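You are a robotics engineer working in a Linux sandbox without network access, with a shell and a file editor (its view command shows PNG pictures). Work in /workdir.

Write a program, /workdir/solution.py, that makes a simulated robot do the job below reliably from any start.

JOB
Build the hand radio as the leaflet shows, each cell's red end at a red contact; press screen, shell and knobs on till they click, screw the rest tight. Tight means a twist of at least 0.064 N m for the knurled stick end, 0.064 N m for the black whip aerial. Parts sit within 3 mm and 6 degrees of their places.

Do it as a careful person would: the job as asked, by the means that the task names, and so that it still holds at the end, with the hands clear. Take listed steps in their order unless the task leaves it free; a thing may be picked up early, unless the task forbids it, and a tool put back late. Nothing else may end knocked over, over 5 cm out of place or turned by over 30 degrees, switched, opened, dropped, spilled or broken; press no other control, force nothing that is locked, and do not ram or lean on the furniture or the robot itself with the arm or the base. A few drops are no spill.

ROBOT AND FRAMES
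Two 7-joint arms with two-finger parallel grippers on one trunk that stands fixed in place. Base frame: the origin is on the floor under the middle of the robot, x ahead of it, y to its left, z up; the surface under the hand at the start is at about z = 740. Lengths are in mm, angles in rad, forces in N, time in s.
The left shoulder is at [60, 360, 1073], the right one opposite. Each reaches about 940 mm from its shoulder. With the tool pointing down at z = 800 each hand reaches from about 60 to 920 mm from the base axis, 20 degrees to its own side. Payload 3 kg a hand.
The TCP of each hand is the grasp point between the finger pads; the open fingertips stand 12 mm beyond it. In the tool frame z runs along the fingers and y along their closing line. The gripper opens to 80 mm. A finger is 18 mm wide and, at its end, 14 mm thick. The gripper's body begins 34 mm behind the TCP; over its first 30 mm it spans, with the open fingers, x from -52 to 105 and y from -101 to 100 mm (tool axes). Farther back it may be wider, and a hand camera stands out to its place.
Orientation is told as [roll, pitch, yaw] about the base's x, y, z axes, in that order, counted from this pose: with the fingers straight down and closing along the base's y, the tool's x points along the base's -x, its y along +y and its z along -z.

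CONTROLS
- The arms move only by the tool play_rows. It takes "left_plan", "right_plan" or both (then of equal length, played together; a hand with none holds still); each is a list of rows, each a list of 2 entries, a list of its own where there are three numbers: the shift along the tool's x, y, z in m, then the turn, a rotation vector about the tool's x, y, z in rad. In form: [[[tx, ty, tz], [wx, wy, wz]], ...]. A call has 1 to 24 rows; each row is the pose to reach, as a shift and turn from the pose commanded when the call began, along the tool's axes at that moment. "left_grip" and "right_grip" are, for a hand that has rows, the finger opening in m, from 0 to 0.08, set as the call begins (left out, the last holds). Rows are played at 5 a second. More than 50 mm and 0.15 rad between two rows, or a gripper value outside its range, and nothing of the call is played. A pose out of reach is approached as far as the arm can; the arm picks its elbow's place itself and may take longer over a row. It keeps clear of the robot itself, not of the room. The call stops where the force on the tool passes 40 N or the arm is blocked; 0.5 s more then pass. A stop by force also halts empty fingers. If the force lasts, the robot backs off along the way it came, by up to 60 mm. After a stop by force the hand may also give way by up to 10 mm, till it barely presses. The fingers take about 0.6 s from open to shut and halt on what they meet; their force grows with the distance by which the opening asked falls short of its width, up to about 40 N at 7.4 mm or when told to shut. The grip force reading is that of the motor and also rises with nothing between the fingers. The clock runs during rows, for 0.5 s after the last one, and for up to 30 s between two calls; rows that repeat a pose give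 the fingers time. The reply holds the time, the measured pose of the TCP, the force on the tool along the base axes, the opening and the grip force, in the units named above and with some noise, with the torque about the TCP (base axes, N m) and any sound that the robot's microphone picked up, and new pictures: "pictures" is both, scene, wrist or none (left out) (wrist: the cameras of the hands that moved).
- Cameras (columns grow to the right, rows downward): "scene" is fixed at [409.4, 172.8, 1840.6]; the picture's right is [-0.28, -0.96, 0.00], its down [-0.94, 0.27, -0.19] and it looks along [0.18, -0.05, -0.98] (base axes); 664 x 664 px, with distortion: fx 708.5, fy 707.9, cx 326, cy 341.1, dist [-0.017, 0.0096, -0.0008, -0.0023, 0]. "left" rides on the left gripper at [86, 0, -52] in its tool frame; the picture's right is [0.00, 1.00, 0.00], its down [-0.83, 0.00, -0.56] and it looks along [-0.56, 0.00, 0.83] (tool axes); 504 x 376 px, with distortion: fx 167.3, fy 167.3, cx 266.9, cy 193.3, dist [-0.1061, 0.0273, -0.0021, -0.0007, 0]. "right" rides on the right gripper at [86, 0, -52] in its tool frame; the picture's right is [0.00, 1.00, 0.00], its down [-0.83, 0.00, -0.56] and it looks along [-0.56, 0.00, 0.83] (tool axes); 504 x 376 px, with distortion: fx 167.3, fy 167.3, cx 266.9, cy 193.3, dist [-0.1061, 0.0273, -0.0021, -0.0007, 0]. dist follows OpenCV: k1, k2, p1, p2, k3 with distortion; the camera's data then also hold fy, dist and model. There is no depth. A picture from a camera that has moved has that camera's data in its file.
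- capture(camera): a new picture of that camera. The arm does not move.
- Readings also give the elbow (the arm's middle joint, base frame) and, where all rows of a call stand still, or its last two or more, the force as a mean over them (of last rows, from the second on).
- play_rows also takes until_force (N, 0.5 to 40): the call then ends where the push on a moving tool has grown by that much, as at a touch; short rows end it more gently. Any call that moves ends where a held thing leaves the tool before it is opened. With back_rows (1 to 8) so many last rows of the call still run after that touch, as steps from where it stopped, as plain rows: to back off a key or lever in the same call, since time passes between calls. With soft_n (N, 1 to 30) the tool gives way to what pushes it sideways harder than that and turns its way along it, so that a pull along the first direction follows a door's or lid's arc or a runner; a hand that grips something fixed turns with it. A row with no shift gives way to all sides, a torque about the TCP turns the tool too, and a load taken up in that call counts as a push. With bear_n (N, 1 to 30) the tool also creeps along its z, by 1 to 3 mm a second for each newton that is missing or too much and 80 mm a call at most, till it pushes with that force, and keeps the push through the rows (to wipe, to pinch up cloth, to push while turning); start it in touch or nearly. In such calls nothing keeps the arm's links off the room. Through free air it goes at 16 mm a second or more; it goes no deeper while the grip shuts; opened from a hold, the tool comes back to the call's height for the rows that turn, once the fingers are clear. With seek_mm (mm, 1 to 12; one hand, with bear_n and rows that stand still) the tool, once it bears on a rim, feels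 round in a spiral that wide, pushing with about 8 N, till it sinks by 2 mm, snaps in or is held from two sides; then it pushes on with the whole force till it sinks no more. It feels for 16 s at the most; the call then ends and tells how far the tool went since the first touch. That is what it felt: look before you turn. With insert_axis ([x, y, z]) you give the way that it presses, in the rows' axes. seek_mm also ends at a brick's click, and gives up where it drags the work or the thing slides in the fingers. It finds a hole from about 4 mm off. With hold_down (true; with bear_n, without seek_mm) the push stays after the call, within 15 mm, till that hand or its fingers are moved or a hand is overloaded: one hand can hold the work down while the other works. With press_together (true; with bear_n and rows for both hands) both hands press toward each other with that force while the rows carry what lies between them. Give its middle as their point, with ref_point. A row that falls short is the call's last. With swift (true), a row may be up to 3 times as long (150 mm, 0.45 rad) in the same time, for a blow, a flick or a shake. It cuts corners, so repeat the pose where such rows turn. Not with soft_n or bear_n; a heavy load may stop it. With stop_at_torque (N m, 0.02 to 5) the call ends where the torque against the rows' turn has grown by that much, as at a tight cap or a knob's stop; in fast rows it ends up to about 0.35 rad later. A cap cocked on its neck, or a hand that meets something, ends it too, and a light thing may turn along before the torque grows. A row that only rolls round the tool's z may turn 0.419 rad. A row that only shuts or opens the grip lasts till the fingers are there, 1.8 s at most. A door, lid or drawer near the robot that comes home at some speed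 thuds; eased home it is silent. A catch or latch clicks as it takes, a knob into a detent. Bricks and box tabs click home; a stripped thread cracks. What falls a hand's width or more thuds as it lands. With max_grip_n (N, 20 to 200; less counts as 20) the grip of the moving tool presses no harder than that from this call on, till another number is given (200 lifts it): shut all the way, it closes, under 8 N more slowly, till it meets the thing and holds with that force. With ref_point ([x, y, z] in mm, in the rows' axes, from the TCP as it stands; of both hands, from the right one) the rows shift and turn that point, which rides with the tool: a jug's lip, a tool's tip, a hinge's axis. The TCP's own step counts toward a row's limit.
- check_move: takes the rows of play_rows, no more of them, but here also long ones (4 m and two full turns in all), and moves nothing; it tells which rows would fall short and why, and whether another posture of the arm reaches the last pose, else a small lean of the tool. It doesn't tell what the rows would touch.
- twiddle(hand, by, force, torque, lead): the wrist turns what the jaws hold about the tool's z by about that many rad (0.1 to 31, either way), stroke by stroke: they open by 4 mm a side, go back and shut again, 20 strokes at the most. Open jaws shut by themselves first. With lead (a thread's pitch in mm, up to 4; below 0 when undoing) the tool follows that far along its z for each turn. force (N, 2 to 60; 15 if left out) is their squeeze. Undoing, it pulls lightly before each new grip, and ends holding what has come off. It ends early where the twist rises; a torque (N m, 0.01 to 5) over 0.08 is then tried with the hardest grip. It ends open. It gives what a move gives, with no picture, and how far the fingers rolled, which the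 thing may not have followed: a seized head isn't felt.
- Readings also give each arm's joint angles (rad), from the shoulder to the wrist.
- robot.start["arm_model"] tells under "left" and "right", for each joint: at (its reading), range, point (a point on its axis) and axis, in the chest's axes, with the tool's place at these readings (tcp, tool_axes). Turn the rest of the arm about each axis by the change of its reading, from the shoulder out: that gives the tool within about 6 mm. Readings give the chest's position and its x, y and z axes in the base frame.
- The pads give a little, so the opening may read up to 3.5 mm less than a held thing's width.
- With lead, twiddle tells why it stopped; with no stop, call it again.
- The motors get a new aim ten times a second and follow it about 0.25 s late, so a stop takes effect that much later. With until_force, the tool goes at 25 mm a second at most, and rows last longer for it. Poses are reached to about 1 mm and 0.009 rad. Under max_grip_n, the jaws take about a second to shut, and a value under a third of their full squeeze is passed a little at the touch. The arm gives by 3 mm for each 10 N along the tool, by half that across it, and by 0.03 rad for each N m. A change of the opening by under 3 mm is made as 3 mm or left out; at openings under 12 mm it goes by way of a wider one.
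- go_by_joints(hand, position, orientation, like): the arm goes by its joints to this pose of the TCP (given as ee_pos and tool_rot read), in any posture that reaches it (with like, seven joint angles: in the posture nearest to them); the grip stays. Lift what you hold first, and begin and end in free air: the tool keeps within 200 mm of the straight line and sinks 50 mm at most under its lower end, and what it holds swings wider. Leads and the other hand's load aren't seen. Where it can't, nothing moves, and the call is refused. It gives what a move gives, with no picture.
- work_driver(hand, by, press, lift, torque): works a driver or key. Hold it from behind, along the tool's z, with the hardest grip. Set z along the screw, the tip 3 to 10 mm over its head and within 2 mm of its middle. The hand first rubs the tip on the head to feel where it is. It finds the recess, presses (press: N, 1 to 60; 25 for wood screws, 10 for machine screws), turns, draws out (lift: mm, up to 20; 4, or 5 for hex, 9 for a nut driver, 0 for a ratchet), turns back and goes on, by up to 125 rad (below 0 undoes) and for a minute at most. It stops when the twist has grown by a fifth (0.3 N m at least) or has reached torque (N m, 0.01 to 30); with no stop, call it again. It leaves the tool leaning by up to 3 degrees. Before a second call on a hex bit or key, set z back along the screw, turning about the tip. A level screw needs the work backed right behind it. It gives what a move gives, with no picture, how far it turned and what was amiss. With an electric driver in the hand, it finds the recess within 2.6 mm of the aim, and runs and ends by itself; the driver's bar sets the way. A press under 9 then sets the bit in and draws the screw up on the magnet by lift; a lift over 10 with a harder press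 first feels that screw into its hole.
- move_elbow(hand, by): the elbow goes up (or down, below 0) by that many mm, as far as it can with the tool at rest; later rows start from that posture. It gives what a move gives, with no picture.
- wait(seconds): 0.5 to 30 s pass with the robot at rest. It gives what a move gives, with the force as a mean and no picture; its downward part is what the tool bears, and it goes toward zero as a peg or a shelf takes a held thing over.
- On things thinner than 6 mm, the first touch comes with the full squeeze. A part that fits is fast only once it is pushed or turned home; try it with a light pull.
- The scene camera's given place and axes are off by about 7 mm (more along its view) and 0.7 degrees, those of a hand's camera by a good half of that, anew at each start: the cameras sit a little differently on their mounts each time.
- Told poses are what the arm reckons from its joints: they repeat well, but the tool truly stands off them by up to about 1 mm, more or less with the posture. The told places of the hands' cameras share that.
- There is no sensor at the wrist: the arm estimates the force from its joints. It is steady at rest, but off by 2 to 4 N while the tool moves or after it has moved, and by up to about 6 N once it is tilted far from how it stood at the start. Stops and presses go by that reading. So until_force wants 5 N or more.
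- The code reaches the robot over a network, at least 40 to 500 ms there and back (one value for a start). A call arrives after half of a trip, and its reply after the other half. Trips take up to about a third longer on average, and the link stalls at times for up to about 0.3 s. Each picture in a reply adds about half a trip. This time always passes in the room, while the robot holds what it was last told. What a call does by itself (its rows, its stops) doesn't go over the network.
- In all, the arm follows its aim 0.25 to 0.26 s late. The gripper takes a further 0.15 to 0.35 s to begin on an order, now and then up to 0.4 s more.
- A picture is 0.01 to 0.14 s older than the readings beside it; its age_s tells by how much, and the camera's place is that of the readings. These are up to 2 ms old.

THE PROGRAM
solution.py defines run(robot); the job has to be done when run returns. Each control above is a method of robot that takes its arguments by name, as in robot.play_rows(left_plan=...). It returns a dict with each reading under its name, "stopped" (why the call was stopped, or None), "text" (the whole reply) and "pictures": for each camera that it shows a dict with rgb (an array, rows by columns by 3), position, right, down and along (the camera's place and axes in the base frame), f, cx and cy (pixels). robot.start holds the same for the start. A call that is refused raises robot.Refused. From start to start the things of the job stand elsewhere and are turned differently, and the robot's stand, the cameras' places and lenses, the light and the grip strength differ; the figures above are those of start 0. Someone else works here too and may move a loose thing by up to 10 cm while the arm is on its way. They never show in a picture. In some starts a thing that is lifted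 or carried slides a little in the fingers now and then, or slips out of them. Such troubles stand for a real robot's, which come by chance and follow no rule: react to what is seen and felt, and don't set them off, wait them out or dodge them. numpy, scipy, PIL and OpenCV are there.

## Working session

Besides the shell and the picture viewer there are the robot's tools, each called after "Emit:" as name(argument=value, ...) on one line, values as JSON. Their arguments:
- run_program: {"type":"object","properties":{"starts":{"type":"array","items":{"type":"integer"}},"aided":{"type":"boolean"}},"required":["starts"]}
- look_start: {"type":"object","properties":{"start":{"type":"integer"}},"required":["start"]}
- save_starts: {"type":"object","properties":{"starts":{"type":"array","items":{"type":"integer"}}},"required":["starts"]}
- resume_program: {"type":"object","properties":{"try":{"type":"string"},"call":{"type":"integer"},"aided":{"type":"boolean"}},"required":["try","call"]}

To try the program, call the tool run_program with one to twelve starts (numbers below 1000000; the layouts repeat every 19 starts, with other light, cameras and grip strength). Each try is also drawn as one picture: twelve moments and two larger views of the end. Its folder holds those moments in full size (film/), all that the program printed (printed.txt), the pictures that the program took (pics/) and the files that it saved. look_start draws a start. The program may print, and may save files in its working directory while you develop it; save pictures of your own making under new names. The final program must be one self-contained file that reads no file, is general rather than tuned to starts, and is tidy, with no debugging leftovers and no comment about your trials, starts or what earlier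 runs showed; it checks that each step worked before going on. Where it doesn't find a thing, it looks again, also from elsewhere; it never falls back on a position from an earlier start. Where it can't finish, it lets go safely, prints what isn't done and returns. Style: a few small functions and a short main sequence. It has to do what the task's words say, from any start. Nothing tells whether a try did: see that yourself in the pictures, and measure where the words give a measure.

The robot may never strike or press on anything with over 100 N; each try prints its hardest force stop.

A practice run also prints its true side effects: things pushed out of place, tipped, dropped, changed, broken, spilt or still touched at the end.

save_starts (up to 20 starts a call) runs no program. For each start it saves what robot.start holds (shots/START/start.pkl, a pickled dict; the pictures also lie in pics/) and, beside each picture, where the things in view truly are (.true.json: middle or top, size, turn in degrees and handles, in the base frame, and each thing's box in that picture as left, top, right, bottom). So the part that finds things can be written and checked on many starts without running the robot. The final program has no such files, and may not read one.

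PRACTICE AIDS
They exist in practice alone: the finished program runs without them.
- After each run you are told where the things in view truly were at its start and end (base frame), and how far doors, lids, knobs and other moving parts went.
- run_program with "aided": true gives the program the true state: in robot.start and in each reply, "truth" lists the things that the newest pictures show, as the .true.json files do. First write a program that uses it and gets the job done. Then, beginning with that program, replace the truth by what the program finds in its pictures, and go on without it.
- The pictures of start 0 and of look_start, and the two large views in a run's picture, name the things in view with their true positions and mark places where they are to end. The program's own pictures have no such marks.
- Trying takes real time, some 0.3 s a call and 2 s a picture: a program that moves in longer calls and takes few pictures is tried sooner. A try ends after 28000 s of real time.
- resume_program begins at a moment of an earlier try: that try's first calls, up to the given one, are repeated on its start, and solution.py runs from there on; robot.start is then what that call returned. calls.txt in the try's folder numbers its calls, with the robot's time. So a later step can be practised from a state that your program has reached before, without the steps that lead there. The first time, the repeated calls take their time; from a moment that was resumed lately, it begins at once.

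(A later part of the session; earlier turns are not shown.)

```bash
cd /workdir; ls; wc -l src/*.py; cat solution.py; cat devrun.py; cat quick.py
```

```text
__pycache__
cal0.py
cal1.py
chk.py
devlib.py
devrun.py
dims.py
ds.py
dv.py
fake.py
m2.py
m3.py
meas.py
pics
quick.py
resume.txt
runs
shots
solution.py
src
start0
t1.py
t10.py
t11.py
t12.py
t13.py
t2.py
t3.py
t4.py
t5.py
t6.py
t7.py
t8.py
t9.py
v
  179 src/a_geom.py
  132 src/b_kit.py
  393 src/c_see.py
  201 src/d_arm.py
  184 src/e_plan.py
  133 src/f_find.py
  202 src/g_job.py
   58 src/kin0.py
 1482 total
import sys,traceback
def run(robot):
    sys.path[:0]=['/workdir','/workdir/src']
    import devrun, g_job as m, quick
    px=devrun.Proxy(robot); devrun.hook(px)
    todo={0:[8,13],2:[9,14],4:[8,13],6:[9,14],16:[8,13],3:[2,15],7:[2,15],8:[6,11],15:[6,11,7,12],13:[6,11,7,12],9:[10],11:[6,10,11]}[quick.START]
    try:
        arms=quick.quick_bearings(px); m.SEATS=seats=m.radio_seats()
        for i in todo:
            seat=seats[i]
            for k in range(3):
                if seat.part: break
                try: m.fit_part(seat,arms); devrun.save(px,(arms,seats),'done'+seat.kind.name)
                except m.Trouble as e:
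                    px.note('TROUBLE',e)
                    if any(a.held for a in arms): return
    except Exception: px.note(traceback.format_exc())
"""dev harness: call counter, trace, checkpoints"""
import os,sys,time,pickle,json,traceback,glob,io
sys.path[:0]=['/workdir','/workdir/src']
import numpy as np
np.set_printoptions(precision=2,suppress=True,linewidth=220)
import b_kit
KINDS={k.name:k for k in b_kit.STOCK}
def fmt(w):
    if isinstance(w,(float,np.floating)): return f'{w:.3g}' if abs(w)<100 else f'{w:.1f}'
    return str(w)
class Proxy:
    def __init__(s,robot):
        s.r=robot; s.start=robot.start; s.Refused=robot.Refused; s.n=0; s.f=open('trace.txt','w',buffering=1); s.last=robot.start; s.truth={}; s.t0=time.time()
    def note(s,*w): print(f'#{s.n}',*map(fmt,w),file=s.f)
    def __getattr__(s,name):
        if name.startswith('__'): raise AttributeError(name)
        def call(**k):
            try: r=getattr(s.r,name)(**k)
            except s.Refused as e:
                print(f'  {s.n+1} {name} REFUSED {e}',file=s.f); raise
            s.n+=1; s.last=r
            side=k.get('hand') or ('left' if 'left_plan' in k else 'right' if 'right_plan' in k else 'left')
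            o={a:(np.round(b,4).tolist() if not isinstance(b,str) else b) for a,b in k.items() if a not in('left_plan','right_plan','like','position','orientation','hand')}
            pl=k.get(side+'_plan'); mv=f'{len(pl)}x{np.array(pl[-1][0])*1000}' if pl else ''
            extra=[l for l in r.get('text','').split('\n') if l and not l.startswith(('left_','right_','chest','clock')) and 'joints allow a turn' not in l]
            try: print(f"  {s.n} t{r['clock']:.0f} {name[:5]} {side[0]} {mv} {o or ''} -> {np.array(r[side+'_ee_pos'])} F{np.array(r[side+'_contact_force'])} w{r[side+'_gripper_width']} {r['stopped'] or ''} {extra}",file=s.f)
            except KeyError: print(f'  {s.n} {name}',file=s.f)
            return r
        return call
class P(pickle.Pickler):
    def persistent_id(s,o):
        if isinstance(o,Proxy): return 'robot'
        if isinstance(o,b_kit.Kind): return 'k:'+o.name
class U(pickle.Unpickler):
    def persistent_load(s,i): return s.robot if i=='robot' else KINDS[i[2:]]
def save(px,state,tag):
    P(open(f'ck_{px.n}_{tag.replace(" ","")}.pkl','wb')).dump(dict(state=state,n=px.n,clock=px.last['clock'])); px.note('CHECKPOINT',tag,'wall',time.time()-px.t0,'cpu',time.process_time())
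def load(path,px=None):
    u=U(open(path,'rb')); u.robot=px; return u.load()
def resume(px):
    c=px.start['clock']
    if c<.01: return None
    tr=open('/workdir/resume.txt').read().split()
    f=[f for t in tr[::2] for f in glob.glob(f'/workdir/runs/{t}/ck_{tr[1]}_*.pkl')][0]
    d=load(f,px); px.n=d['n']; px.note('resumed',f,d['clock'],c); return d['state']
def hook(px):
    for name,m in list(sys.modules.items()):
        if getattr(m,'__file__',None) and '/workdir/src/' in m.__file__:
            m.note=px.note; m.checkpoint=lambda state,tag: save(px,state,tag); m.PX=px
import os
import g_job as m
from g_job import *
from ds import NAMES
from dv import truth
START=int(os.getcwd().split('start')[1].split('_')[0])
def quick_bearings(px):
    bench,arms=set_up(px)
    for t in truth(START):
        K=NAMES.get(t['name'])
        if K is None: continue
        R=turned(Z*np.radians(t['yaw']+90*(K is not CELL)))@(turned(Y*np.pi/2) if K is CELL or t['tilt']>50 else np.eye(4))
        bench.parts.append(Part(K,pose(t['centre'])@R@pose(-K.shape.middle),0))
    for arm in arms: tune(arm,tray_views(arm,130),scan(arm,[(-200,100),(-80,190)]))
    return arms
```

```bash
cd /workdir; cat src/a_geom.py src/b_kit.py
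```

```text
"""Builds the hand radio. Lengths are in mm, angles in rad, poses are 4 x 4 matrices."""
import itertools

import cv2
import numpy as np
from scipy.spatial import cKDTree
from scipy.spatial.transform import Rotation

cv2.setNumThreads(1)
X, Y, Z = np.eye(3)


# ---------------------------------------------------------------- geometry

def pose(at=(0, 0, 0), turn=(0, 0, 0)):
    """A pose from a point and a rotation vector or matrix."""
    T = np.eye(4)
    turn = np.asarray(turn, float)
    T[:3, :3] = turn if turn.ndim == 2 else cv2.Rodrigues(turn)[0]
    T[:3, 3] = at
    return T


def turned(vector):
    return pose(turn=vector)


def inv(T):
    return pose(-T[:3, 3] @ T[:3, :3], T[:3, :3].T)


def apply(T, points):
    return np.asarray(points) @ T[:3, :3].T + T[:3, 3]


def rotvec(T):
    return Rotation.from_matrix(T[:3, :3]).as_rotvec()


def norm(v):
    return np.sqrt(np.sum(np.square(v), -1))


def cross(a, b):
    a, b = np.asarray(a), np.asarray(b)
    return a[..., [1, 2, 0]] * b[..., [2, 0, 1]] - a[..., [2, 0, 1]] * b[..., [1, 2, 0]]


def unit(v):
    return v / (norm(v)[..., None] + 1e-12)


def swing(a, b):
    """The shortest turn that takes direction a to direction b."""
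    axis = cross(a, b)
    return turned(unit(axis if norm(axis) > 1e-9 else cross(a, [.6, .8, .01]))
                  * np.arctan2(norm(axis), np.dot(a, b)))


def nudged(T, step):
    """T shifted by step[:3] and turned about its own origin by step[3:], in the outer axes."""
    return pose(T[:3, 3] + step[:3], turned(step[3:])[:3, :3] @ T[:3, :3])


def lean(T):
    """How far a pose's z stands off the vertical."""
    return np.arccos(min(1, abs(T[2, 2])))


def spread(a, b, gap):
    """Evenly spaced points between a and b."""
    n = max(1, int(round(norm(b - a) / gap)))
    return a + np.outer((np.arange(n) + .5) / n, b - a)


class Solid:
    """An upright convex prism or frustum."""

    def __init__(self, outline, z0, z1, colour, taper=1.):
        outline = np.array(outline, float)
        middle, n = outline.mean(0), len(outline)
        self.low = np.c_[outline, np.full(n, z0)]
        self.high = np.c_[middle + (outline - middle) * taper, np.full(n, z1)]
        sides = unit(cross(np.roll(self.low, -1, 0) - self.low, self.high - self.low))
        self.normals = np.r_[sides, [-Z, Z]]
        self.offsets = np.r_[np.sum(sides * self.low, 1), -z0, z1]
        self.colour = colour

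    def edges(self, gap):
        """Rows of point, direction, the normals of both faces, and whether the edge is sharp."""
        n = len(self.low)
        for i in range(n):
            side, before = self.normals[i], self.normals[i - 1 if i else n - 1]
            for a, b, other in ((self.low[i], self.low[(i + 1) % n], -Z),
                                (self.high[i], self.high[(i + 1) % n], Z),
                                (self.low[i], self.high[i], before)):
                for p in spread(a, b, gap):
                    yield np.r_[p, unit(b - a), side, other, side @ other < .8]

    def skin(self, gap):
        """Rows of point and normal, all over the surface."""
        n = len(self.low)
        for i in range(n):
            j = (i + 1) % n
            for t in spread(np.zeros(1), np.ones(1), gap / norm(self.low[j] - self.low[i])):
                for p in spread(self.low[i] * (1 - t) + self.low[j] * t,
                                self.high[i] * (1 - t) + self.high[j] * t, gap):
                    yield np.r_[p, self.normals[i]]
        for ring, normal in ((self.low, -Z), (self.high, Z)):
            lo, hi = ring.min(0), ring.max(0)
            for x, y in itertools.product(*(spread(lo[[k]], hi[[k]], gap)[:, 0] for k in (0, 1))):
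                if self.holds(np.array([x, y, lo[2]]), .01):
                    yield np.r_[x, y, lo[2], normal]

    def holds(self, points, margin=0.):
        return np.all(points @ self.normals.T < self.offsets + margin, -1)


def box(sx, sy, z0, z1, colour, x=0., y=0., corner=0.):
    signs = np.array([(1, 1), (-1, 1), (-1, -1), (1, -1)])
    half = np.array([sx, sy]) / 2 - corner
    arcs = np.linspace(0, np.pi / 2, 4) if corner else [0.]
    return Solid([(x, y) + s * half + corner * np.array([np.cos(a + k * np.pi / 2), np.sin(a + k * np.pi / 2)])
                  for k, s in enumerate(signs) for a in arcs], z0, z1, colour)


def rod(diameter, z0, z1, colour, x=0., y=0., taper=1.):
    n = 20 if diameter > 10 else 12
    a = np.arange(n) * 2 * np.pi / n
    radius = diameter / (1 + np.cos(np.pi / n))
    return Solid(np.c_[x + radius * np.cos(a), y + radius * np.sin(a)], z0, z1, colour, taper)


class Shape:
    """A thing made of solids, with sample points on its edges (or only the top ones) and its surface."""

    def __init__(self, *solids, gap=2.5, tops=False):
        self.solids = solids
        self.normals = np.vstack([s.normals for s in solids])
        self.offsets = np.concatenate([s.offsets for s in solids])
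        self.firsts = np.cumsum([0] + [len(s.offsets) for s in solids[:-1]])
        edge = np.array([(*e, k) for k, s in enumerate(solids) for e in s.edges(gap) if not tops or e[11] > .99])
        self.palette = np.array([s.colour for s in solids])
        self.edge = edge[self.depth(edge[:, :3] + .02 * edge[:, 6:9] + .1 * edge[:, 9:12] * (not tops)) > 0]
        rim = self.edge[:, :3] - .6 * self.edge[:, 6:9] * [1, 1, 0] + .05 * self.edge[:, 9:12]
        self.edge = np.c_[self.edge, (self.depth(rim) < 0) & (np.abs(self.edge[:, 11]) > .99)]
        for s in solids:
            same = s.holds(rim) & (self.palette[self.edge[:, 13].astype(int)] == s.colour) & (self.edge[:, 14] > 0)
            self.edge, rim = self.edge[~same], rim[~same]
        skin, colours = map(np.array, zip(*((p, s.colour) for s in solids for p in s.skin(1.6 * gap))))
        bare = self.depth(skin[:, :3] + .05 * skin[:, 3:]) > 0
        self.skin, self.colours = skin[bare], colours[bare]
        self.corners = np.vstack([np.r_[s.low, s.high] for s in solids])
        self.middle = (self.corners.min(0) + self.corners.max(0)) / 2
        self.size = np.ptp(self.corners, axis=0).max()
        dots = np.r_[self.edge[:, :3], self.skin[:, :3]]
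        self.dots = dots[np.unique(np.round(dots / gap), axis=0, return_index=True)[1]]

    def depth(self, points):
        """About how far each point lies outside the shape; below 0 inside."""
        return np.maximum.reduceat(points @ self.normals.T - self.offsets, self.firsts, -1).min(-1)

    def hides(self, points, eye):
        """Whether the shape stands between each point and the eye."""
        rate = (eye - points) @ self.normals.T
        t = (self.offsets - .15 - points @ self.normals.T) / np.where(np.abs(rate) < 1e-9, 1e-9, rate)
        return np.any(np.maximum.reduceat(np.where(rate < 0, t, 0), self.firsts, 1).clip(0)
                      < np.minimum.reduceat(np.where(rate > -1e-9, t, 1), self.firsts, 1).clip(max=1), 1)

    def outline(self, T, eye):
        """The edge points in view from the eye, the outward direction across the edge, and the colour inside."""
        local, e = apply(inv(T), eye), self.edge
        side, cap = (np.sum((local - e[:, :3]) * e[:, k:k + 3], 1) > 0 for k in (6, 9))
        cap &= e[:, 14] == 0
        e = np.c_[e, side ^ cap][np.where(e[:, 12] > 0, side | cap, side ^ cap)]
        e = e[~self.hides(e[:, :3], local)]
        across = unit(cross(local - e[:, :3], e[:, 3:6]))
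        across *= np.sign(np.sum(across * (e[:, 6:9] + e[:, 9:12] * e[:, 15:]), 1))[:, None]
        return apply(T, e[:, :3]), across @ T[:3, :3].T, self.palette[e[:, 13].astype(int)]
from a_geom import *  # DEV


# ---------------------------------------------------------------- the kit
# Seats are told in the tray's frame: its origin is on the mat under the middle of the lower shell,
# x runs from the cells to the aerial, y to the left.

class Kind:
    """A sort of part: its shape, whose first solid is gripped, how it may rest and how it is symmetric."""

    def __init__(self, name, shape, fold, rests, lifts=(0,)):
        self.name, self.shape, self.fold, self.lifts = name, shape, fold, lifts
        colour = max(sorted(set(shape.colours)), key=list(shape.colours).count)
        self.telltale = None if colour in ("steel", "khaki") else colour
        self.twins = [turned(Z * 2 * np.pi * k / fold) for k in range(fold)]
        self.rests = [swing(unit(np.array(up, float)), Z) for up in rests]

    def apart(self, A, B):
        """About how far two poses of such a part lie from each other."""
        middle, turn = self.shape.middle, A[:3, :3].T @ B[:3, :3]
        cosine = max(np.sum(turn * twin[:3, :3]) - 1 for twin in self.twins) / 2
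        return norm(apply(A, middle) - apply(B, middle)) + np.arccos(np.clip(cosine, -1, 1)) * self.shape.size / 2


def gimbal(colour):
    return Kind(colour + " gimbal", Shape(
        box(43.6, 43.6, 0, 25, colour), rod(38, 25, 31.3, colour), rod(31, 31.3, 31.4, "any"),
        rod(6.5, 31.4, 38.4, "any"), rod(4, 38.4, 47.4, "steel"), gap=3), 4, [Z, X])


ROUND = 24
CELL = Kind("cell", Shape(rod(18, 0, 56.4, "teal"), rod(18, 56.4, 64, "red"), rod(14.5, -.1, 0, "any"),
                          rod(8, 64, 64.6, "any")), ROUND, [X])
SENDER = Kind("sender", Shape(box(15.6, 35.6, 0, 23.6, "steel"), rod(8, 23.6, 31.6, "brass"),
                              rod(5.8, 31.6, 40.4, "brass")), 2, [Z, X, Y, (.94, 0, -.34)])
SPEAKER = Kind("speaker", Shape(rod(17.8, 0, 17.5, "black"), rod(18, 15, 17.6, "steel")), ROUND, [Z, X, -Z])
BOARD = Kind("board", Shape(box(14, 30, 1.4, 10.4, "any", x=13), box(62, 42, 0, 1.4, "green", corner=2.5),
                            box(6, 17.5, 1.4, 9.6, "black", x=-10)), 1, [Z], lifts=(0, 7))
SCREEN = Kind("screen", Shape(box(27.6, 39.6, 15, 24, "black"), box(14, 26, 0, 15, "black"),
                              box(23, 35, 24, 24.1, "mint")), 2, [Z, X, Y, (.9, 0, .43), (0, .9, .43), -Z])
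POT = Kind("pot", Shape(box(17.8, 21.8, 0, 21.6, "khaki"), rod(8.4, 21.6, 23.5, "steel"), rod(6, 23.5, 37, "steel"),
                        rod(6, 37, 42, "steel", taper=.4)), 2, [Z, X, Y])
RED_GIMBAL, BLUE_GIMBAL = gimbal("red"), gimbal("blue")
SHELL = Kind("upper shell", Shape(
    box(19.4, 12, 23.6, 40, "white", x=20.8), box(120.3, 176.3, 0, 23.6, "white", corner=9),
    box(29, 41, 23.6, 23.7, "any", x=-9), rod(13, 23.6, 23.7, "any", x=45),
    *(rod(d, 23.6, 23.7, "any", x, i * y) for d, x, y in ((39, 0, 50), (9, 42, 58)) for i in (1, -1)), gap=4), 1, [Z])
KNOB = Kind("knob", Shape(rod(20, 0, 14.4, "orange"), rod(6, -.1, 0, "bore"), gap=2), ROUND, [Z, X, -Z])
STICK = Kind("stick end", Shape(rod(11.6, 0, 17.4, "steel"), rod(4.4, -.1, 0, "bore"), gap=1.6), ROUND, [X, Z, -Z])
AERIAL = Kind("aerial", Shape(rod(12.6, 50, 68, "black"), rod(10.4, 7, 50, "black", taper=1.21), rod(10, 0, 7, "any"),
                              rod(12.6, 68, 82.6, "black", taper=.74)), ROUND, [Z, X])

DULL = [AERIAL, SCREEN, SPEAKER, SENDER, POT, POT, STICK, STICK]
STOCK = [SHELL, RED_GIMBAL, BLUE_GIMBAL, BOARD, CELL, CELL, KNOB, KNOB] + DULL

MAT = box(280, 780, -9, 0, "mat")
TABLE_Z = -9
LEAFLET = Shape(box(2, 420, 0, 297, "white"), gap=15)
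LEAFLET_AT = pose((170, 0, TABLE_Z), Y * .47)
POCKETS = [(0, 50, 22.4, 22.4, 10.4, 12.6), (0, -50, 22.4, 22.4, 10.4, 12.6), (42, 58, 9.4, 11.4, 7.4, 11.6),
           (42, -58, 9.4, 11.4, 7.4, 11.6), (45, 0, 8.4, 18.4, 7.4, 12.5)]
SIGNS = list(itertools.product((1, -1), repeat=2))
BRACKETS = [box(*size, 4, top, "mark", x + i * (hx + 2.4 - size[0] / 2), y + j * (hy + 2.4 - size[1] / 2))
            for x, y, hx, hy, arm, top in POCKETS for i, j in SIGNS for size in ((arm, 2.4), (2.4, arm))]
GUARDS = [box(2.4, 6, 4, 16.5, "mark", -44 + i * 10.65, j * y) for i, j in SIGNS for y in (24.5, 72.5)]
POSTS = [rod(6.7, 4, 8.5, "mark", 1.5 + i * 25.5, i * 14) for i in (1, -1)] + [rod(22.7, 4, 10.7, "mark", x=-43)]
MARKS = Shape(*BRACKETS, *GUARDS, *POSTS, tops=True)
TRAY = Shape(*MARKS.solids, box(120, 176, 0, 4, "grey", corner=8),
             *(box(3, 170, 4, 11.4, "grey", x=i * 58.5) for i in (1, -1)),
             *(box(114, 3, 4, 11.4, "grey", y=i * 86.5) for i in (1, -1)),
             *(box(12, 2.4, 4, 20, "grey", -44, i * y) for i in (1, -1) for y in (14.3, 82.7)),
             *(box(3, 10, 4, 16, "grey", x, i * y) for i in (1, -1) for x, y in ((55.5, 30), (-55.5, 59))),
             *(box(10, 3, 4, 16, "grey", 0, i * 83.5) for i in (1, -1)))
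HOLDERS = Shape(*(box(4, 6, 0, 11, "wood", x + i * 11.5, 305 + j * 25) for x in (-61, -106) for i, j in SIGNS),
                *(rod(3, 0, 9, "black", -110, y) for y in (-172, -214)),
                *(box(8, 40, 0, 6, "wood", x=i * 64.5) for i in (1, -1)),
                *(box(30, 8, 0, 6, "wood", y=i * 92.5) for i in (1, -1)))


class Part:
    """One part, where it was last seen."""

    def __init__(self, kind, T, score):
        self.kind, self.T, self.score, self.seated = kind, T, score, False

    def overlaps(self, other):
        return np.mean(other.kind.shape.depth(apply(inv(other.T) @ self.T, self.kind.shape.dots)) < 1) > .15

    @property
    def middle(self):
        return apply(self.T, self.kind.shape.middle)


class Bench:
    """What stands on the table."""

    def __init__(self, tray):
        self.tray, self.leaflet, self.parts = tray, tray @ LEAFLET_AT, []

    def missing(self):
        kinds = list(STOCK)
        for part in self.parts:
            kinds.remove(part.kind)
        return kinds

    def ground(self, points, margin=0.):
        """The height of the mat or the table under each point."""
        p = np.abs(apply(inv(self.tray), points)[..., :2])
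        return self.tray[2, 3] + np.where(np.all(p < MAT.low[0, :2] + margin, -1), 0, TABLE_Z)

    def hover(self, shape, T, shifts=np.zeros(3)):
        """How far a thing, at each of the shifts, is above the ground under it."""
        points = apply(T, shape.dots)
        low = points[np.argsort(points[:, 2])[:np.sum(points[:, 2] < points[:, 2].min() - TABLE_Z)]]
        points = low[::len(low) // 60 + 1] + shifts[..., None, :]
        return np.min(points[..., 2] - self.ground(points, -1), -1)

    def from_leaflet(self, points):
        p = apply(inv(self.leaflet), points)
        return np.maximum(-p[..., 0] - 1, np.maximum(np.abs(p[..., 1]) - 210, p[..., 2] - 297))

    def room(self, points):
        """The distance of each point from the leaflet, and from the ground and what may yet stand on it."""
        unknown = max((kind.shape.corners[:, 2].max() for kind in self.missing()), default=0)
        return np.minimum(points[..., 2] - self.ground(points, 1.5) - unknown, self.from_leaflet(points) - 4)

    def things(self, but=None):
        """The shapes and poses of all that stands up from the mat and the table."""
        return [(TRAY, self.tray), (HOLDERS, self.tray)] + [(p.kind.shape, p.T) for p in self.parts if p is not but]

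    def cloud(self, but=None):
        return np.vstack([apply(T, shape.dots) for shape, T in self.things(but)])
```

```bash
cd /workdir; cat src/c_see.py
```

```text
from b_kit import *  # DEV


# ---------------------------------------------------------------- pictures

DOWN = np.diag([-1., 1, -1, 1])
BOX_POINTS = np.array([p for p in itertools.product((-1, 1), (-1, 0, 1), (-1, 1))])


def hand_boxes(opening, stroke=0.):
    """Middles and half sizes of the hand's boxes in the tool's frame; first the fingers, which open by a stroke."""
    a, b = opening / 2, (opening + stroke) / 2
    boxes = np.array([(-9, 9, a, b + 14, -9, 12), (-9, 9, -b - 14, -a, -9, 12),
                      (-11, 11, a + 3, b + 26, -34, -9), (-11, 11, -b - 26, -a - 3, -34, -9),
                      (-32, 32, -101, 101, -100, -34), (-52, 52, -101, 101, -160, -43),
                      (72, 96, -16, 16, -70, -47), (50, 112, -16, 16, -110, -64)], float)
    return (boxes[:, ::2] + boxes[:, 1::2]) / 2, (boxes[:, 1::2] - boxes[:, ::2]) / 2


def camera_pose(picture):
    axes = np.transpose([picture["right"], picture["down"], picture["along"]])
    return pose(picture["position"], Rotation.from_matrix(axes).as_matrix())


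def lookup(image, pixels):
    """The image's values at any array of pixel positions."""
    flat = pixels.reshape(-1, 2).astype(np.float32)
    rows = np.pad(flat, ((0, 256 - len(flat) % 256), (0, 0))).reshape(-1, 256, 2)
    values = cv2.remap(image, rows, None, cv2.INTER_LINEAR).reshape(-1, *image.shape[2:])
    return values[:len(flat)].reshape(pixels.shape[:-1] + image.shape[2:])


# Ranges of log(red / green), log(blue / green) and log(brightness).
COLOURS = {
    "teal": (-2, -.55, -.2, .1, 0, 9), "red": (.6, 3, -.33, .3, 0, 9), "orange": (.48, 1.3, -1.3, -.45, 0, 9),
    "green": (-1.2, -.33, -.9, -.25, 0, 9), "blue": (-1, -.1, .45, 2, 0, 9), "brass": (.12, .5, -2, -.6, 0, 9),
    "mint": (-.26, .02, -.42, -.08, 3.9, 9), "white": (-.08, .08, -.13, .05, 4.9, 9),
    "black": (-.4, .3, -.4, .35, 0, 3.8), "steel": (-.4, .25, -.45, .3, 3.8, 9), "khaki": (0, .3, -.7, -.15, 3.6, 9)}


class View:
    """A picture, with the pose of its camera and of the hand that carries it."""

    def __init__(self, picture, camera, tool=None, opening=80.):
        self.picture, self.camera, self.tool = picture, camera, tool
        self.image = cv2.GaussianBlur(picture["rgb"].astype(np.float32), (0, 0), .6)
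        self.maps = {}
        self.free = np.zeros(self.image.shape[:2], np.uint8)
        self.free[3:-3 if tool is None else 318, 3:-3] = 1
        if tool is not None:
            for middle, half in list(zip(*hand_boxes(opening)))[:4]:
                self.cover(self.free, apply(tool, middle + half * BOX_POINTS))

    @property
    def eye(self):
        return self.camera[:3, 3]

    def project(self, points):
        c, p = (points - self.eye) @ self.camera[:3, :3], self.picture
        x, y = (np.clip(c[..., k] / np.maximum(c[..., 2], 1e-3), -3, 3) for k in (0, 1))
        k1, k2, p1, p2, k3 = p["dist"]
        r = x * x + y * y
        g = 1 + r * (k1 + r * (k2 + r * k3))
        return np.stack([p["f"] * (x * g + 2 * p1 * x * y + p2 * (r + 2 * x * x)) + p["cx"],
                         p["fy"] * (y * g + p1 * (r + 2 * y * y) + 2 * p2 * x * y) + p["cy"]], -1)

    def cover(self, mask, points):
        """Clears from a mask the pixels of the convex thing that these points span, and a rim around."""
        points = points[(points - self.eye) @ self.camera[:3, 2] > .4 * norm(points - self.eye)]
        if len(points):
            hull = cv2.convexHull(np.rint(self.project(points)).astype(np.int32))
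            cv2.polylines(cv2.fillConvexPoly(mask, hull, 0), [hull], True, 0, 4)

    def shows(self, points):
        return lookup(self.free, self.project(points)) > 0

    def colours(self, points):
        return lookup(self.image, self.project(points))

    def likeness(self, colour):
        """For each pixel, 0 to 255: how well it fits the colour's name."""
        if colour not in self.maps:
            r, g, b = cv2.split(cv2.log(self.image + 10))
            low, high = np.reshape(COLOURS[colour], (3, 2)).T.tolist()
            miss = sum(np.square((v - v.clip(lo, hi)) / soft)
                       for v, lo, hi, soft in zip((r - g, b - g, (r + g + b) / 3), low, high, (.08, .08, .25)))
            self.maps[colour] = (255 / (1 + miss) ** 2).astype(np.uint8)
        return self.maps[colour]

    def slopes(self):
        """For each of eight directions and each pixel, 0 to 255: how clearly an edge runs across it there."""
        if "slopes" not in self.maps:
            gx, gy = (cv2.Sobel(self.image, -1, k, 1 - k, scale=1 / 8) for k in (1, 0))
            xx, xy, yy = (cv2.transform(a * b, np.ones((1, 3))) for a, b in ((gx, gx), (gx, gy), (gy, gy)))
            contrast = np.sqrt((xx + yy) / (cv2.transform(self.image, np.ones((1, 3)) / 3) + 10)) / 1.2
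            clear = np.clip(contrast * 1.6 - .3, 0, 1) * (contrast > .7 * cv2.dilate(contrast, None)) * self.free
            angle = np.arctan2(2 * xy, xx - yy)
            self.maps["slopes"] = np.array([cv2.blur(cv2.dilate(
                (255 * clear * np.clip(2.2 * np.cos(angle - k * np.pi / 4) - 1.05, 0, 1)).astype(np.uint8),
                None), (3, 3)) for k in range(8)])
        return self.maps["slopes"]

    def edges(self, points, across, colours, reach):
        """Seeks an edge near each point: how far it lies across (px), the mm per pixel, and how clear it is."""
        pixels = self.project(points)
        along = unit(self.project(points + .3 * cross(unit(points - self.eye), across)) - pixels)
        way = (self.project(points + .3 * across) - pixels) / .3
        way -= along * np.sum(way * along, 1)[:, None]
        k = np.arange(-int(2 * reach) - 2, int(2 * reach) + 3) / 2
        line = pixels[:, None] + k[:, None] * unit(way)[:, None]
        profile = sum(lookup(self.image, line + s * along[:, None]) for s in (-1, 0, 1)) / 3
        step = profile[:, 2:] - profile[:, :-2]
        step = np.where(colours[:, None] == "mark", np.maximum(0, -step.sum(2)) / 1.7, norm(step))
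        a, b, c = step[:, :-2], step[:, 1:-1], step[:, 2:]
        contrast = b / (np.sqrt(profile[:, 2:-2].mean(2) + 10) * 1.2) * ((b >= a) & (b > c))
        hue = np.ones_like(contrast)
        for colour in set(colours) & set(COLOURS):
            inside = (line[:, 2:-2] - 1.8 * unit(way)[:, None])[colours == colour]
            hue[colours == colour] = .3 + .7 * lookup(self.likeness(colour), inside) / 255
        merit = np.minimum(contrast, 1 + .2 * contrast) * hue * np.exp(-(k[2:-2] / reach) ** 2)
        i = np.arange(len(b)), merit.argmax(1)
        offset = k[2:-2][i[1]] + np.clip(.25 * (a - c)[i] / np.minimum((a - 2 * b + c)[i], -1e-6), -.25, .25)
        return offset, 1 / (norm(way) + 1e-6), np.clip(contrast[i] * 1.6 - .3, 0, 1) * hue[i]


# ---------------------------------------------------------------- fitting shapes to pictures

ANY_WAY = np.array([20, 20, 20, .5, .5, .5])
ON_LEVEL = np.array([20, 20, .15, 1e-5, 1e-5, .5])


def unhidden(view, points, others):
    """Which points the view shows with none of the other things, given as shape and pose, before them."""
    seen = view.shows(points)
    for shape, T in others:
        seen &= ~shape.hides(apply(inv(T), points), apply(inv(T), view.eye))
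    return seen


def sightings(view, shape, T, reach, others=()):
    """The shape's edges as found in a view: points, directions across (px per mm), offsets (px), weights."""
    points, across, colours = shape.outline(T, view.eye)
    seen = unhidden(view, points, others)
    offset, scale, weight = view.edges(points[seen], across[seen], colours[seen], reach)
    return points[seen], across[seen] / scale[:, None], offset, weight


def robust_step(J, offset, weight, width, give, strayed):
    """The step that explains most offsets; `give` is how far each unknown may stray from its first guess."""
    step = np.zeros(J.shape[1])
    for _ in range(4):
        w = weight / (1 + ((offset - J @ step) / width) ** 2) ** 2
        step = np.linalg.solve((J.T * w) @ J + np.diag(give ** -2.), (J.T * w) @ offset - strayed / give ** 2)
    return step


def fit(shape, T, views, give=ANY_WAY, reaches=(3, 2, 2, 1.5, 1.2, 1.2), others=()):
    """The pose near T at which the shape's edges lie on those in the views, and the share that does."""
    strayed, pivot = np.zeros(6), shape.middle
    for reach in reaches:
        found = [sightings(view, shape, T, reach, others) for view in views]
        points, across, offset, weight = map(np.concatenate, zip(*found))
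        J = np.c_[across, cross(points - apply(T, pivot), across)]
        step = robust_step(J, offset, weight, reach * .7, give, strayed)
        strayed += step
        T = nudged(T @ pose(pivot), step) @ pose(-pivot)
    return T, np.sum(weight * np.exp(-((offset - J @ step) / .8) ** 2)) / (len(weight) + 5)


def plan_view(view, T, half, gap):
    """The colours of the plane z = 0 of T as seen from above, and where the view shows it."""
    x, y = np.meshgrid(*(np.arange(-h, h + gap / 2, gap) for h in half), indexing="ij")
    points = apply(T, np.stack([x, y, 0 * x], -1))
    return view.colours(points), view.shows(points)


def find_mat(views, height):
    """A first guess at the tray's frame, from the blue mat on the table; None if no mat shows."""
    level, best = pose((600, 0, height - TABLE_Z)), (1500, None)
    for turn in np.arange(-.5, .51, .025):
        frame, votes = level @ turned(Z * turn), 0
        for view in views:
            rgb, seen = plan_view(view, frame, (400, 700), 5)
            blueness = np.log((rgb[..., 2] + 5) / (rgb[..., 0] + 5))
            votes = votes + seen * ((blueness > .25) - 1. * (blueness < -.15))
        sums = cv2.boxFilter(np.clip(votes, -1, 1), -1, (157, 57), normalize=False)
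        i, j = np.unravel_index(sums.argmax(), sums.shape)
        if sums.max() > best[0]:
            best = sums.max(), frame @ pose((i * 5 - 400, j * 5 - 700, 0))
    return best[1]


def spot_marks(view, tray):
    """How well, and how far shifted in the tray's plane, a view shows the white marks of the tray."""
    x, y = np.meshgrid(np.arange(-58., 59), np.arange(-86., 87), indexing="ij")
    marks = np.any([s.holds(np.stack([x, y, 0 * x + 10], -1), .3) for s in BRACKETS], 0)
    rgb, seen = plan_view(view, tray @ pose(Z * 9.5), (88, 116), 1)
    grey = np.log(rgb.min(2) + 10)
    grey = np.clip(grey - cv2.GaussianBlur(grey, (0, 0), 4), -.4, .4) * seen
    likeness = cv2.matchTemplate(grey, cv2.GaussianBlur(marks.astype(np.float32), (0, 0), 1), cv2.TM_CCOEFF_NORMED)
    return likeness.max(), np.subtract(np.unravel_index(likeness.argmax(), likeness.shape), 30)


def calibrate(views, tray, distant):
    """From views of the empty tray: its pose, the camera's true mount on the hand, and the share of edges met."""
    mount, trials = inv(views[0].tool) @ views[0].camera, []
    for rise, turn in itertools.product((-8, -4, 0, 4, 8), (-.03, 0, .03)):
        guess = tray @ pose(Z * rise, Z * turn)
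        likeness, shifts = zip(*(spot_marks(view, guess) for view in views))
        trials.append((sum(likeness), guess, rise, shifts))
    _, guess, rise, shifts = max(trials, key=lambda trial: trial[0])
    rows = [np.c_[-guess[:3, :3].T @ view.camera[:3, :3], np.eye(3)[:, :2]] for view in views]
    step = robust_step(np.vstack(rows), np.c_[shifts, [rise] * len(views)].ravel(), 1, 10,
                       np.array([5, 5, 5, 50, 50.]), 0)
    tray, mount, strayed = guess @ pose((*step[3:], -rise)), mount @ pose(step[:3]), np.zeros(12)
    give = np.array([20, 20, 2, 1e-5, 1e-5, .1, 8, 8, 8, .02, .02, .02])
    for reach in (3, 3, 2.5, 2, 2, 2, 1.5, 1.2, 1.2):
        rows = []
        for view in views + [view for view in distant if reach < 3 and norm(view.eye - tray[:3, 3]) < 330]:
            view.camera = view.tool @ mount
            points, across, offset, weight = sightings(view, MARKS, tray, reach)
            R = view.camera[:3, :3]
            rows.append(np.c_[across, cross(points - tray[:3, 3], across),
                              -across @ R, -cross(points - view.eye, across) @ R, offset, weight])
        J, offset, weight = np.split(np.vstack(rows), [12, 13], 1)
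        step = robust_step(J, offset[:, 0], weight[:, 0], reach * .7, give, strayed)
        strayed += step
        tray, mount = nudged(tray, step[:6]), mount @ pose(step[6:9], step[9:])
    return tray, mount, np.mean(weight * np.exp(-(offset / .8) ** 2))


# ---------------------------------------------------------------- finding parts

def facing(shape, T, view):
    """The surface points of known colour that face a view, and their colours."""
    skin, eye = shape.skin, apply(inv(T), view.eye)
    seen = (np.sum(unit(eye - skin[:, :3]) * skin[:, 3:], 1) > .2) & np.isin(shape.colours, list(COLOURS))
    seen[seen] = ~shape.hides(skin[seen, :3], eye)
    return apply(T, skin[seen, :3]), shape.colours[seen]


def hue_share(shape, T, views, others=()):
    """How much of the shape's surface shows the right colour; each of its colours has a say."""
    shares = {}
    for view in views:
        points, colours = facing(shape, T, view)
        seen = unhidden(view, points, others)
        for colour in set(colours[seen]):
            pixels = view.project(points[seen & (colours == colour)])
            shares.setdefault(colour, []).extend(lookup(view.likeness(colour), pixels) / 255)
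    if not shares:
        return 0
    return np.exp(np.average([np.log(np.mean(share) + .01) for share in shares.values()],
                             weights=[len(share) ** .5 for share in shares.values()]))


def best_shift(shape, T, views, shifts):
    """Which of the shifts best lays the shape on the edges and colours in the views, and how well."""
    edge, hue = 0, 0
    for view in views:
        height, width = view.free.shape
        middle = apply(T, shape.middle)
        slide = np.rint(view.project(middle + shifts) - view.project(middle)).astype(int) @ [1, width]
        points, across, _ = (rows[::len(rows) // 50 + 1] for rows in shape.outline(T, view.eye))
        skin, colours = (rows[::len(rows) // 25 + 1] for rows in facing(shape, T, view))
        pixels = view.project(np.r_[points, points + cross(unit(points - view.eye), across), skin])
        index, n = np.rint(pixels).astype(int).clip(0, [width - 1, height - 1]) @ [1, width], len(points)
        du, dv = (pixels[n:2 * n] - pixels[:n]).T
        layer = np.rint(np.arctan2(du, -dv) * 8 / np.pi).astype(int) % 8
        edge += view.slopes().take((index[:n] + layer * height * width)[:, None] + slide, mode="clip").sum(0) / (n + 1)
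        hue += sum(view.likeness(colour).take(index[2 * n:][colours == colour, None] + slide, mode="clip").sum(0)
                   for colour in set(colours)) / (len(colours) + 1)
    score = edge * (hue / len(views) + 60) / len(views) / 255 / 315
    return score.max(), pose(shifts[score.argmax()]) @ T


def postures(kind, spot, bench):
    """Every way in which a part may rest at a spot: level, or leaning on the edge of the mat."""
    local, leans = apply(inv(bench.tray), spot), [np.eye(4)]
    outside = np.abs(local[:2]) - MAT.low[0, :2]
    for k in (0, 1):
        if abs(outside[k]) < kind.shape.size / 2 + 8 and outside[1 - k] < 15:
            axis = cross(Z, bench.tray[:3, k]) * np.sign(local[k])
            leans += [turned(axis * angle) for angle in (.17, .34, .6) if np.sin(angle) * kind.shape.size < 19]
    count = 36 if kind.shape.size > 40 else 24
    for rest, lean in itertools.product(kind.rests, leans):
        for k in range(-(-count // kind.fold) if abs(rest[2, 2]) > .99 else count):
            yield pose(spot) @ lean @ turned(Z * 2 * np.pi * k / count) @ rest @ pose(-kind.shape.middle)


def levelled(kind, T):
    """The nearest pose in which the part would rest on level ground, and by how much that turns it."""
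    up = max((rest[2, :3] @ twin[:3, :3] for rest in kind.rests for twin in kind.twins), key=lambda u: u @ T[2, :3])
    if kind.fold == ROUND and abs(up[2]) < .1:
        up = unit(T[2, :3] * [1, 1, 0])
    turn = rotvec(swing(T[:3, :3] @ up, Z))
    return nudged(T @ pose(kind.shape.middle), np.r_[0, 0, 0, turn]) @ pose(-kind.shape.middle), norm(turn)


def judge(kind, T, views, bench, others=()):
    """Fits a resting part from a first guess, level if it can be. Small parts score less, as they fit by chance."""
    fits = [(*fit(kind.shape, T, views, others=others), .85)]
    for guess in T, fits[0][0]:
        level, turn = levelled(kind, guess)
        if turn < .15:
            drop = min((bench.hover(kind.shape, level) - lift for lift in kind.lifts), key=abs)
            fits.append((*fit(kind.shape, pose(-Z * drop) @ level, views, ON_LEVEL, others=others), 1))
    T, share, trust = max(fits, key=lambda f: f[1] * f[2])
    afloat = min(abs(bench.hover(kind.shape, T) - lift) for lift in kind.lifts)
    share *= trust * (.25 + .75 * hue_share(kind.shape, T, views, others)) / (1 + (afloat / 5) ** 2)
    return Part(kind, T, share * min(1, kind.shape.size / 40) ** .3)


def disc(radius, count=8):
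    steps = np.linspace(-radius, radius, 2 * count + 1)
    return np.array([(x, y, 0) for x in steps for y in steps if np.hypot(x, y) < radius * 1.05])


def match(kind, spot, views, bench, but=None):
    """The best fit of a kind of part that rests near a spot."""
    spot = np.r_[spot[:2], bench.ground(spot) + 10]
    others = [(shape, T) for shape, T in bench.things(but) if norm(apply(T, shape.middle) - spot) < 60 + shape.size / 2]
    around = spot + BOX_POINTS * [kind.shape.size / 3, kind.shape.size / 3, 6]
    views = sorted((v for v in views if unhidden(v, around, others).mean() > .6), key=lambda v: norm(v.eye - spot))[:3]
    grid, guesses, picked = disc(9 + kind.shape.size / 8), [], []
    for T, lift in itertools.product(postures(kind, spot, bench) if views else (), kind.lifts):
        shifts = grid + np.outer(lift - bench.hover(kind.shape, T, grid), Z)
        guesses.append(best_shift(kind.shape, T, views, shifts))
    guesses.sort(key=lambda guess: -guess[0])
    for score, T in guesses:
        if len(picked) < 6 and score > .7 * guesses[0][0] and all(kind.apart(T, P) > 3 for P in picked):
            picked.append(T)
    parts = [judge(kind, T, views, bench, others) for T in picked]
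    return max(parts, key=lambda part: part.score, default=Part(kind, pose(spot), 0))


class Survey:
    """Where on the table some views show things that are not known yet."""

    def __init__(self, views, bench, but=None):
        x, y = np.meshgrid(np.arange(-420., 330, 4), np.arange(-640., 640, 4), indexing="ij")
        self.points = apply(bench.tray, np.stack([x, y, 0 * x], -1))
        self.points[..., 2] = bench.ground(self.points) + 9
        self.open, self.layers = bench.from_leaflet(self.points) > 14, []
        border = np.vstack([spread(a, b, 20) for a, b in zip(MAT.low, np.roll(MAT.low, -1, 0))])
        border = apply(bench.tray, border[:, None] + [0, 0, 4.5] + BOX_POINTS * [1, 1, 4.5])
        for view in views:
            distance, busy = norm(self.points - view.eye), view.slopes().max(0)
            near = distance < 420
            for a, b in zip(border, np.roll(border, -1, 0)):
                view.cover(busy, np.r_[a, b])
            self.layers.append((view, view.free.copy(), busy, near, view.project(self.points[near]),
                                (200 / distance[near]) ** 2))
        for shape, T in bench.things(but) + [(LEAFLET, bench.leaflet)]:
            self.explain(shape, T)

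    def explain(self, shape, T):
        """Leaves a known thing out from now on."""
        for points in [np.r_[s.low, s.high] for s in shape.solids] if shape is HOLDERS else [shape.dots]:
            for view, free, *_ in self.layers:
                view.cover(free, apply(T, points))

    def spot(self, kind, tried):
        """The likeliest place for a kind of part, away from those tried; None if there is none."""
        sums, weights = np.zeros(self.open.shape), np.full(self.open.shape, .2)
        for view, free, busy, near, pixels, weight in self.layers:
            image = cv2.GaussianBlur((view.likeness(kind.telltale) if kind.telltale else busy) * free, (0, 0), 2)
            weight = weight * (lookup(free, pixels) > 0)
            sums[near] += weight * np.log1p(lookup(image, pixels) / 20)
            weights[near] += weight
        evidence = cv2.GaussianBlur(np.expm1(sums / weights) * self.open, (0, 0), kind.shape.size / 18)
        for spot in tried:
            evidence[norm(self.points - spot) < 12 + kind.shape.size / 4] = 0
        if evidence.max() > (.5 if kind.telltale else 1.5):
            return self.points.reshape(-1, 3)[evidence.argmax()]


def find_leaflet(views, bench):
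    guesses = [best_shift(LEAFLET, nudged(bench.leaflet, np.r_[0, 0, 0, 0, 0, turn]), views, disc(40, 16))
               for turn in np.arange(-.08, .09, .02)]
    return fit(LEAFLET, max(guesses, key=lambda guess: guess[0])[1], views, np.array([9, 9, .1, 1e-5, .02, .03]))[0]


def drift(view, anchors, others):
    """By how much a view shows things, given as shape and pose, shifted from where they are known to be."""
    shift = np.zeros(3)
    for reach in (2.5, 2, 1.5, 1.2):
        moved = [(shape, pose(shift) @ T) for shape, T in anchors]
        found = [sightings(view, shape, T, reach, others + moved[:k] + moved[k + 1:])
                 for k, (shape, T) in enumerate(moved)]
        _, across, offset, weight = map(np.concatenate, zip(*found))
        shift += robust_step(across, offset, weight, reach * .7, np.array([2, 2, .15]), shift)
    return shift, np.sum(weight * np.exp(-(offset / .8) ** 2)) / (len(weight) + 5)
```

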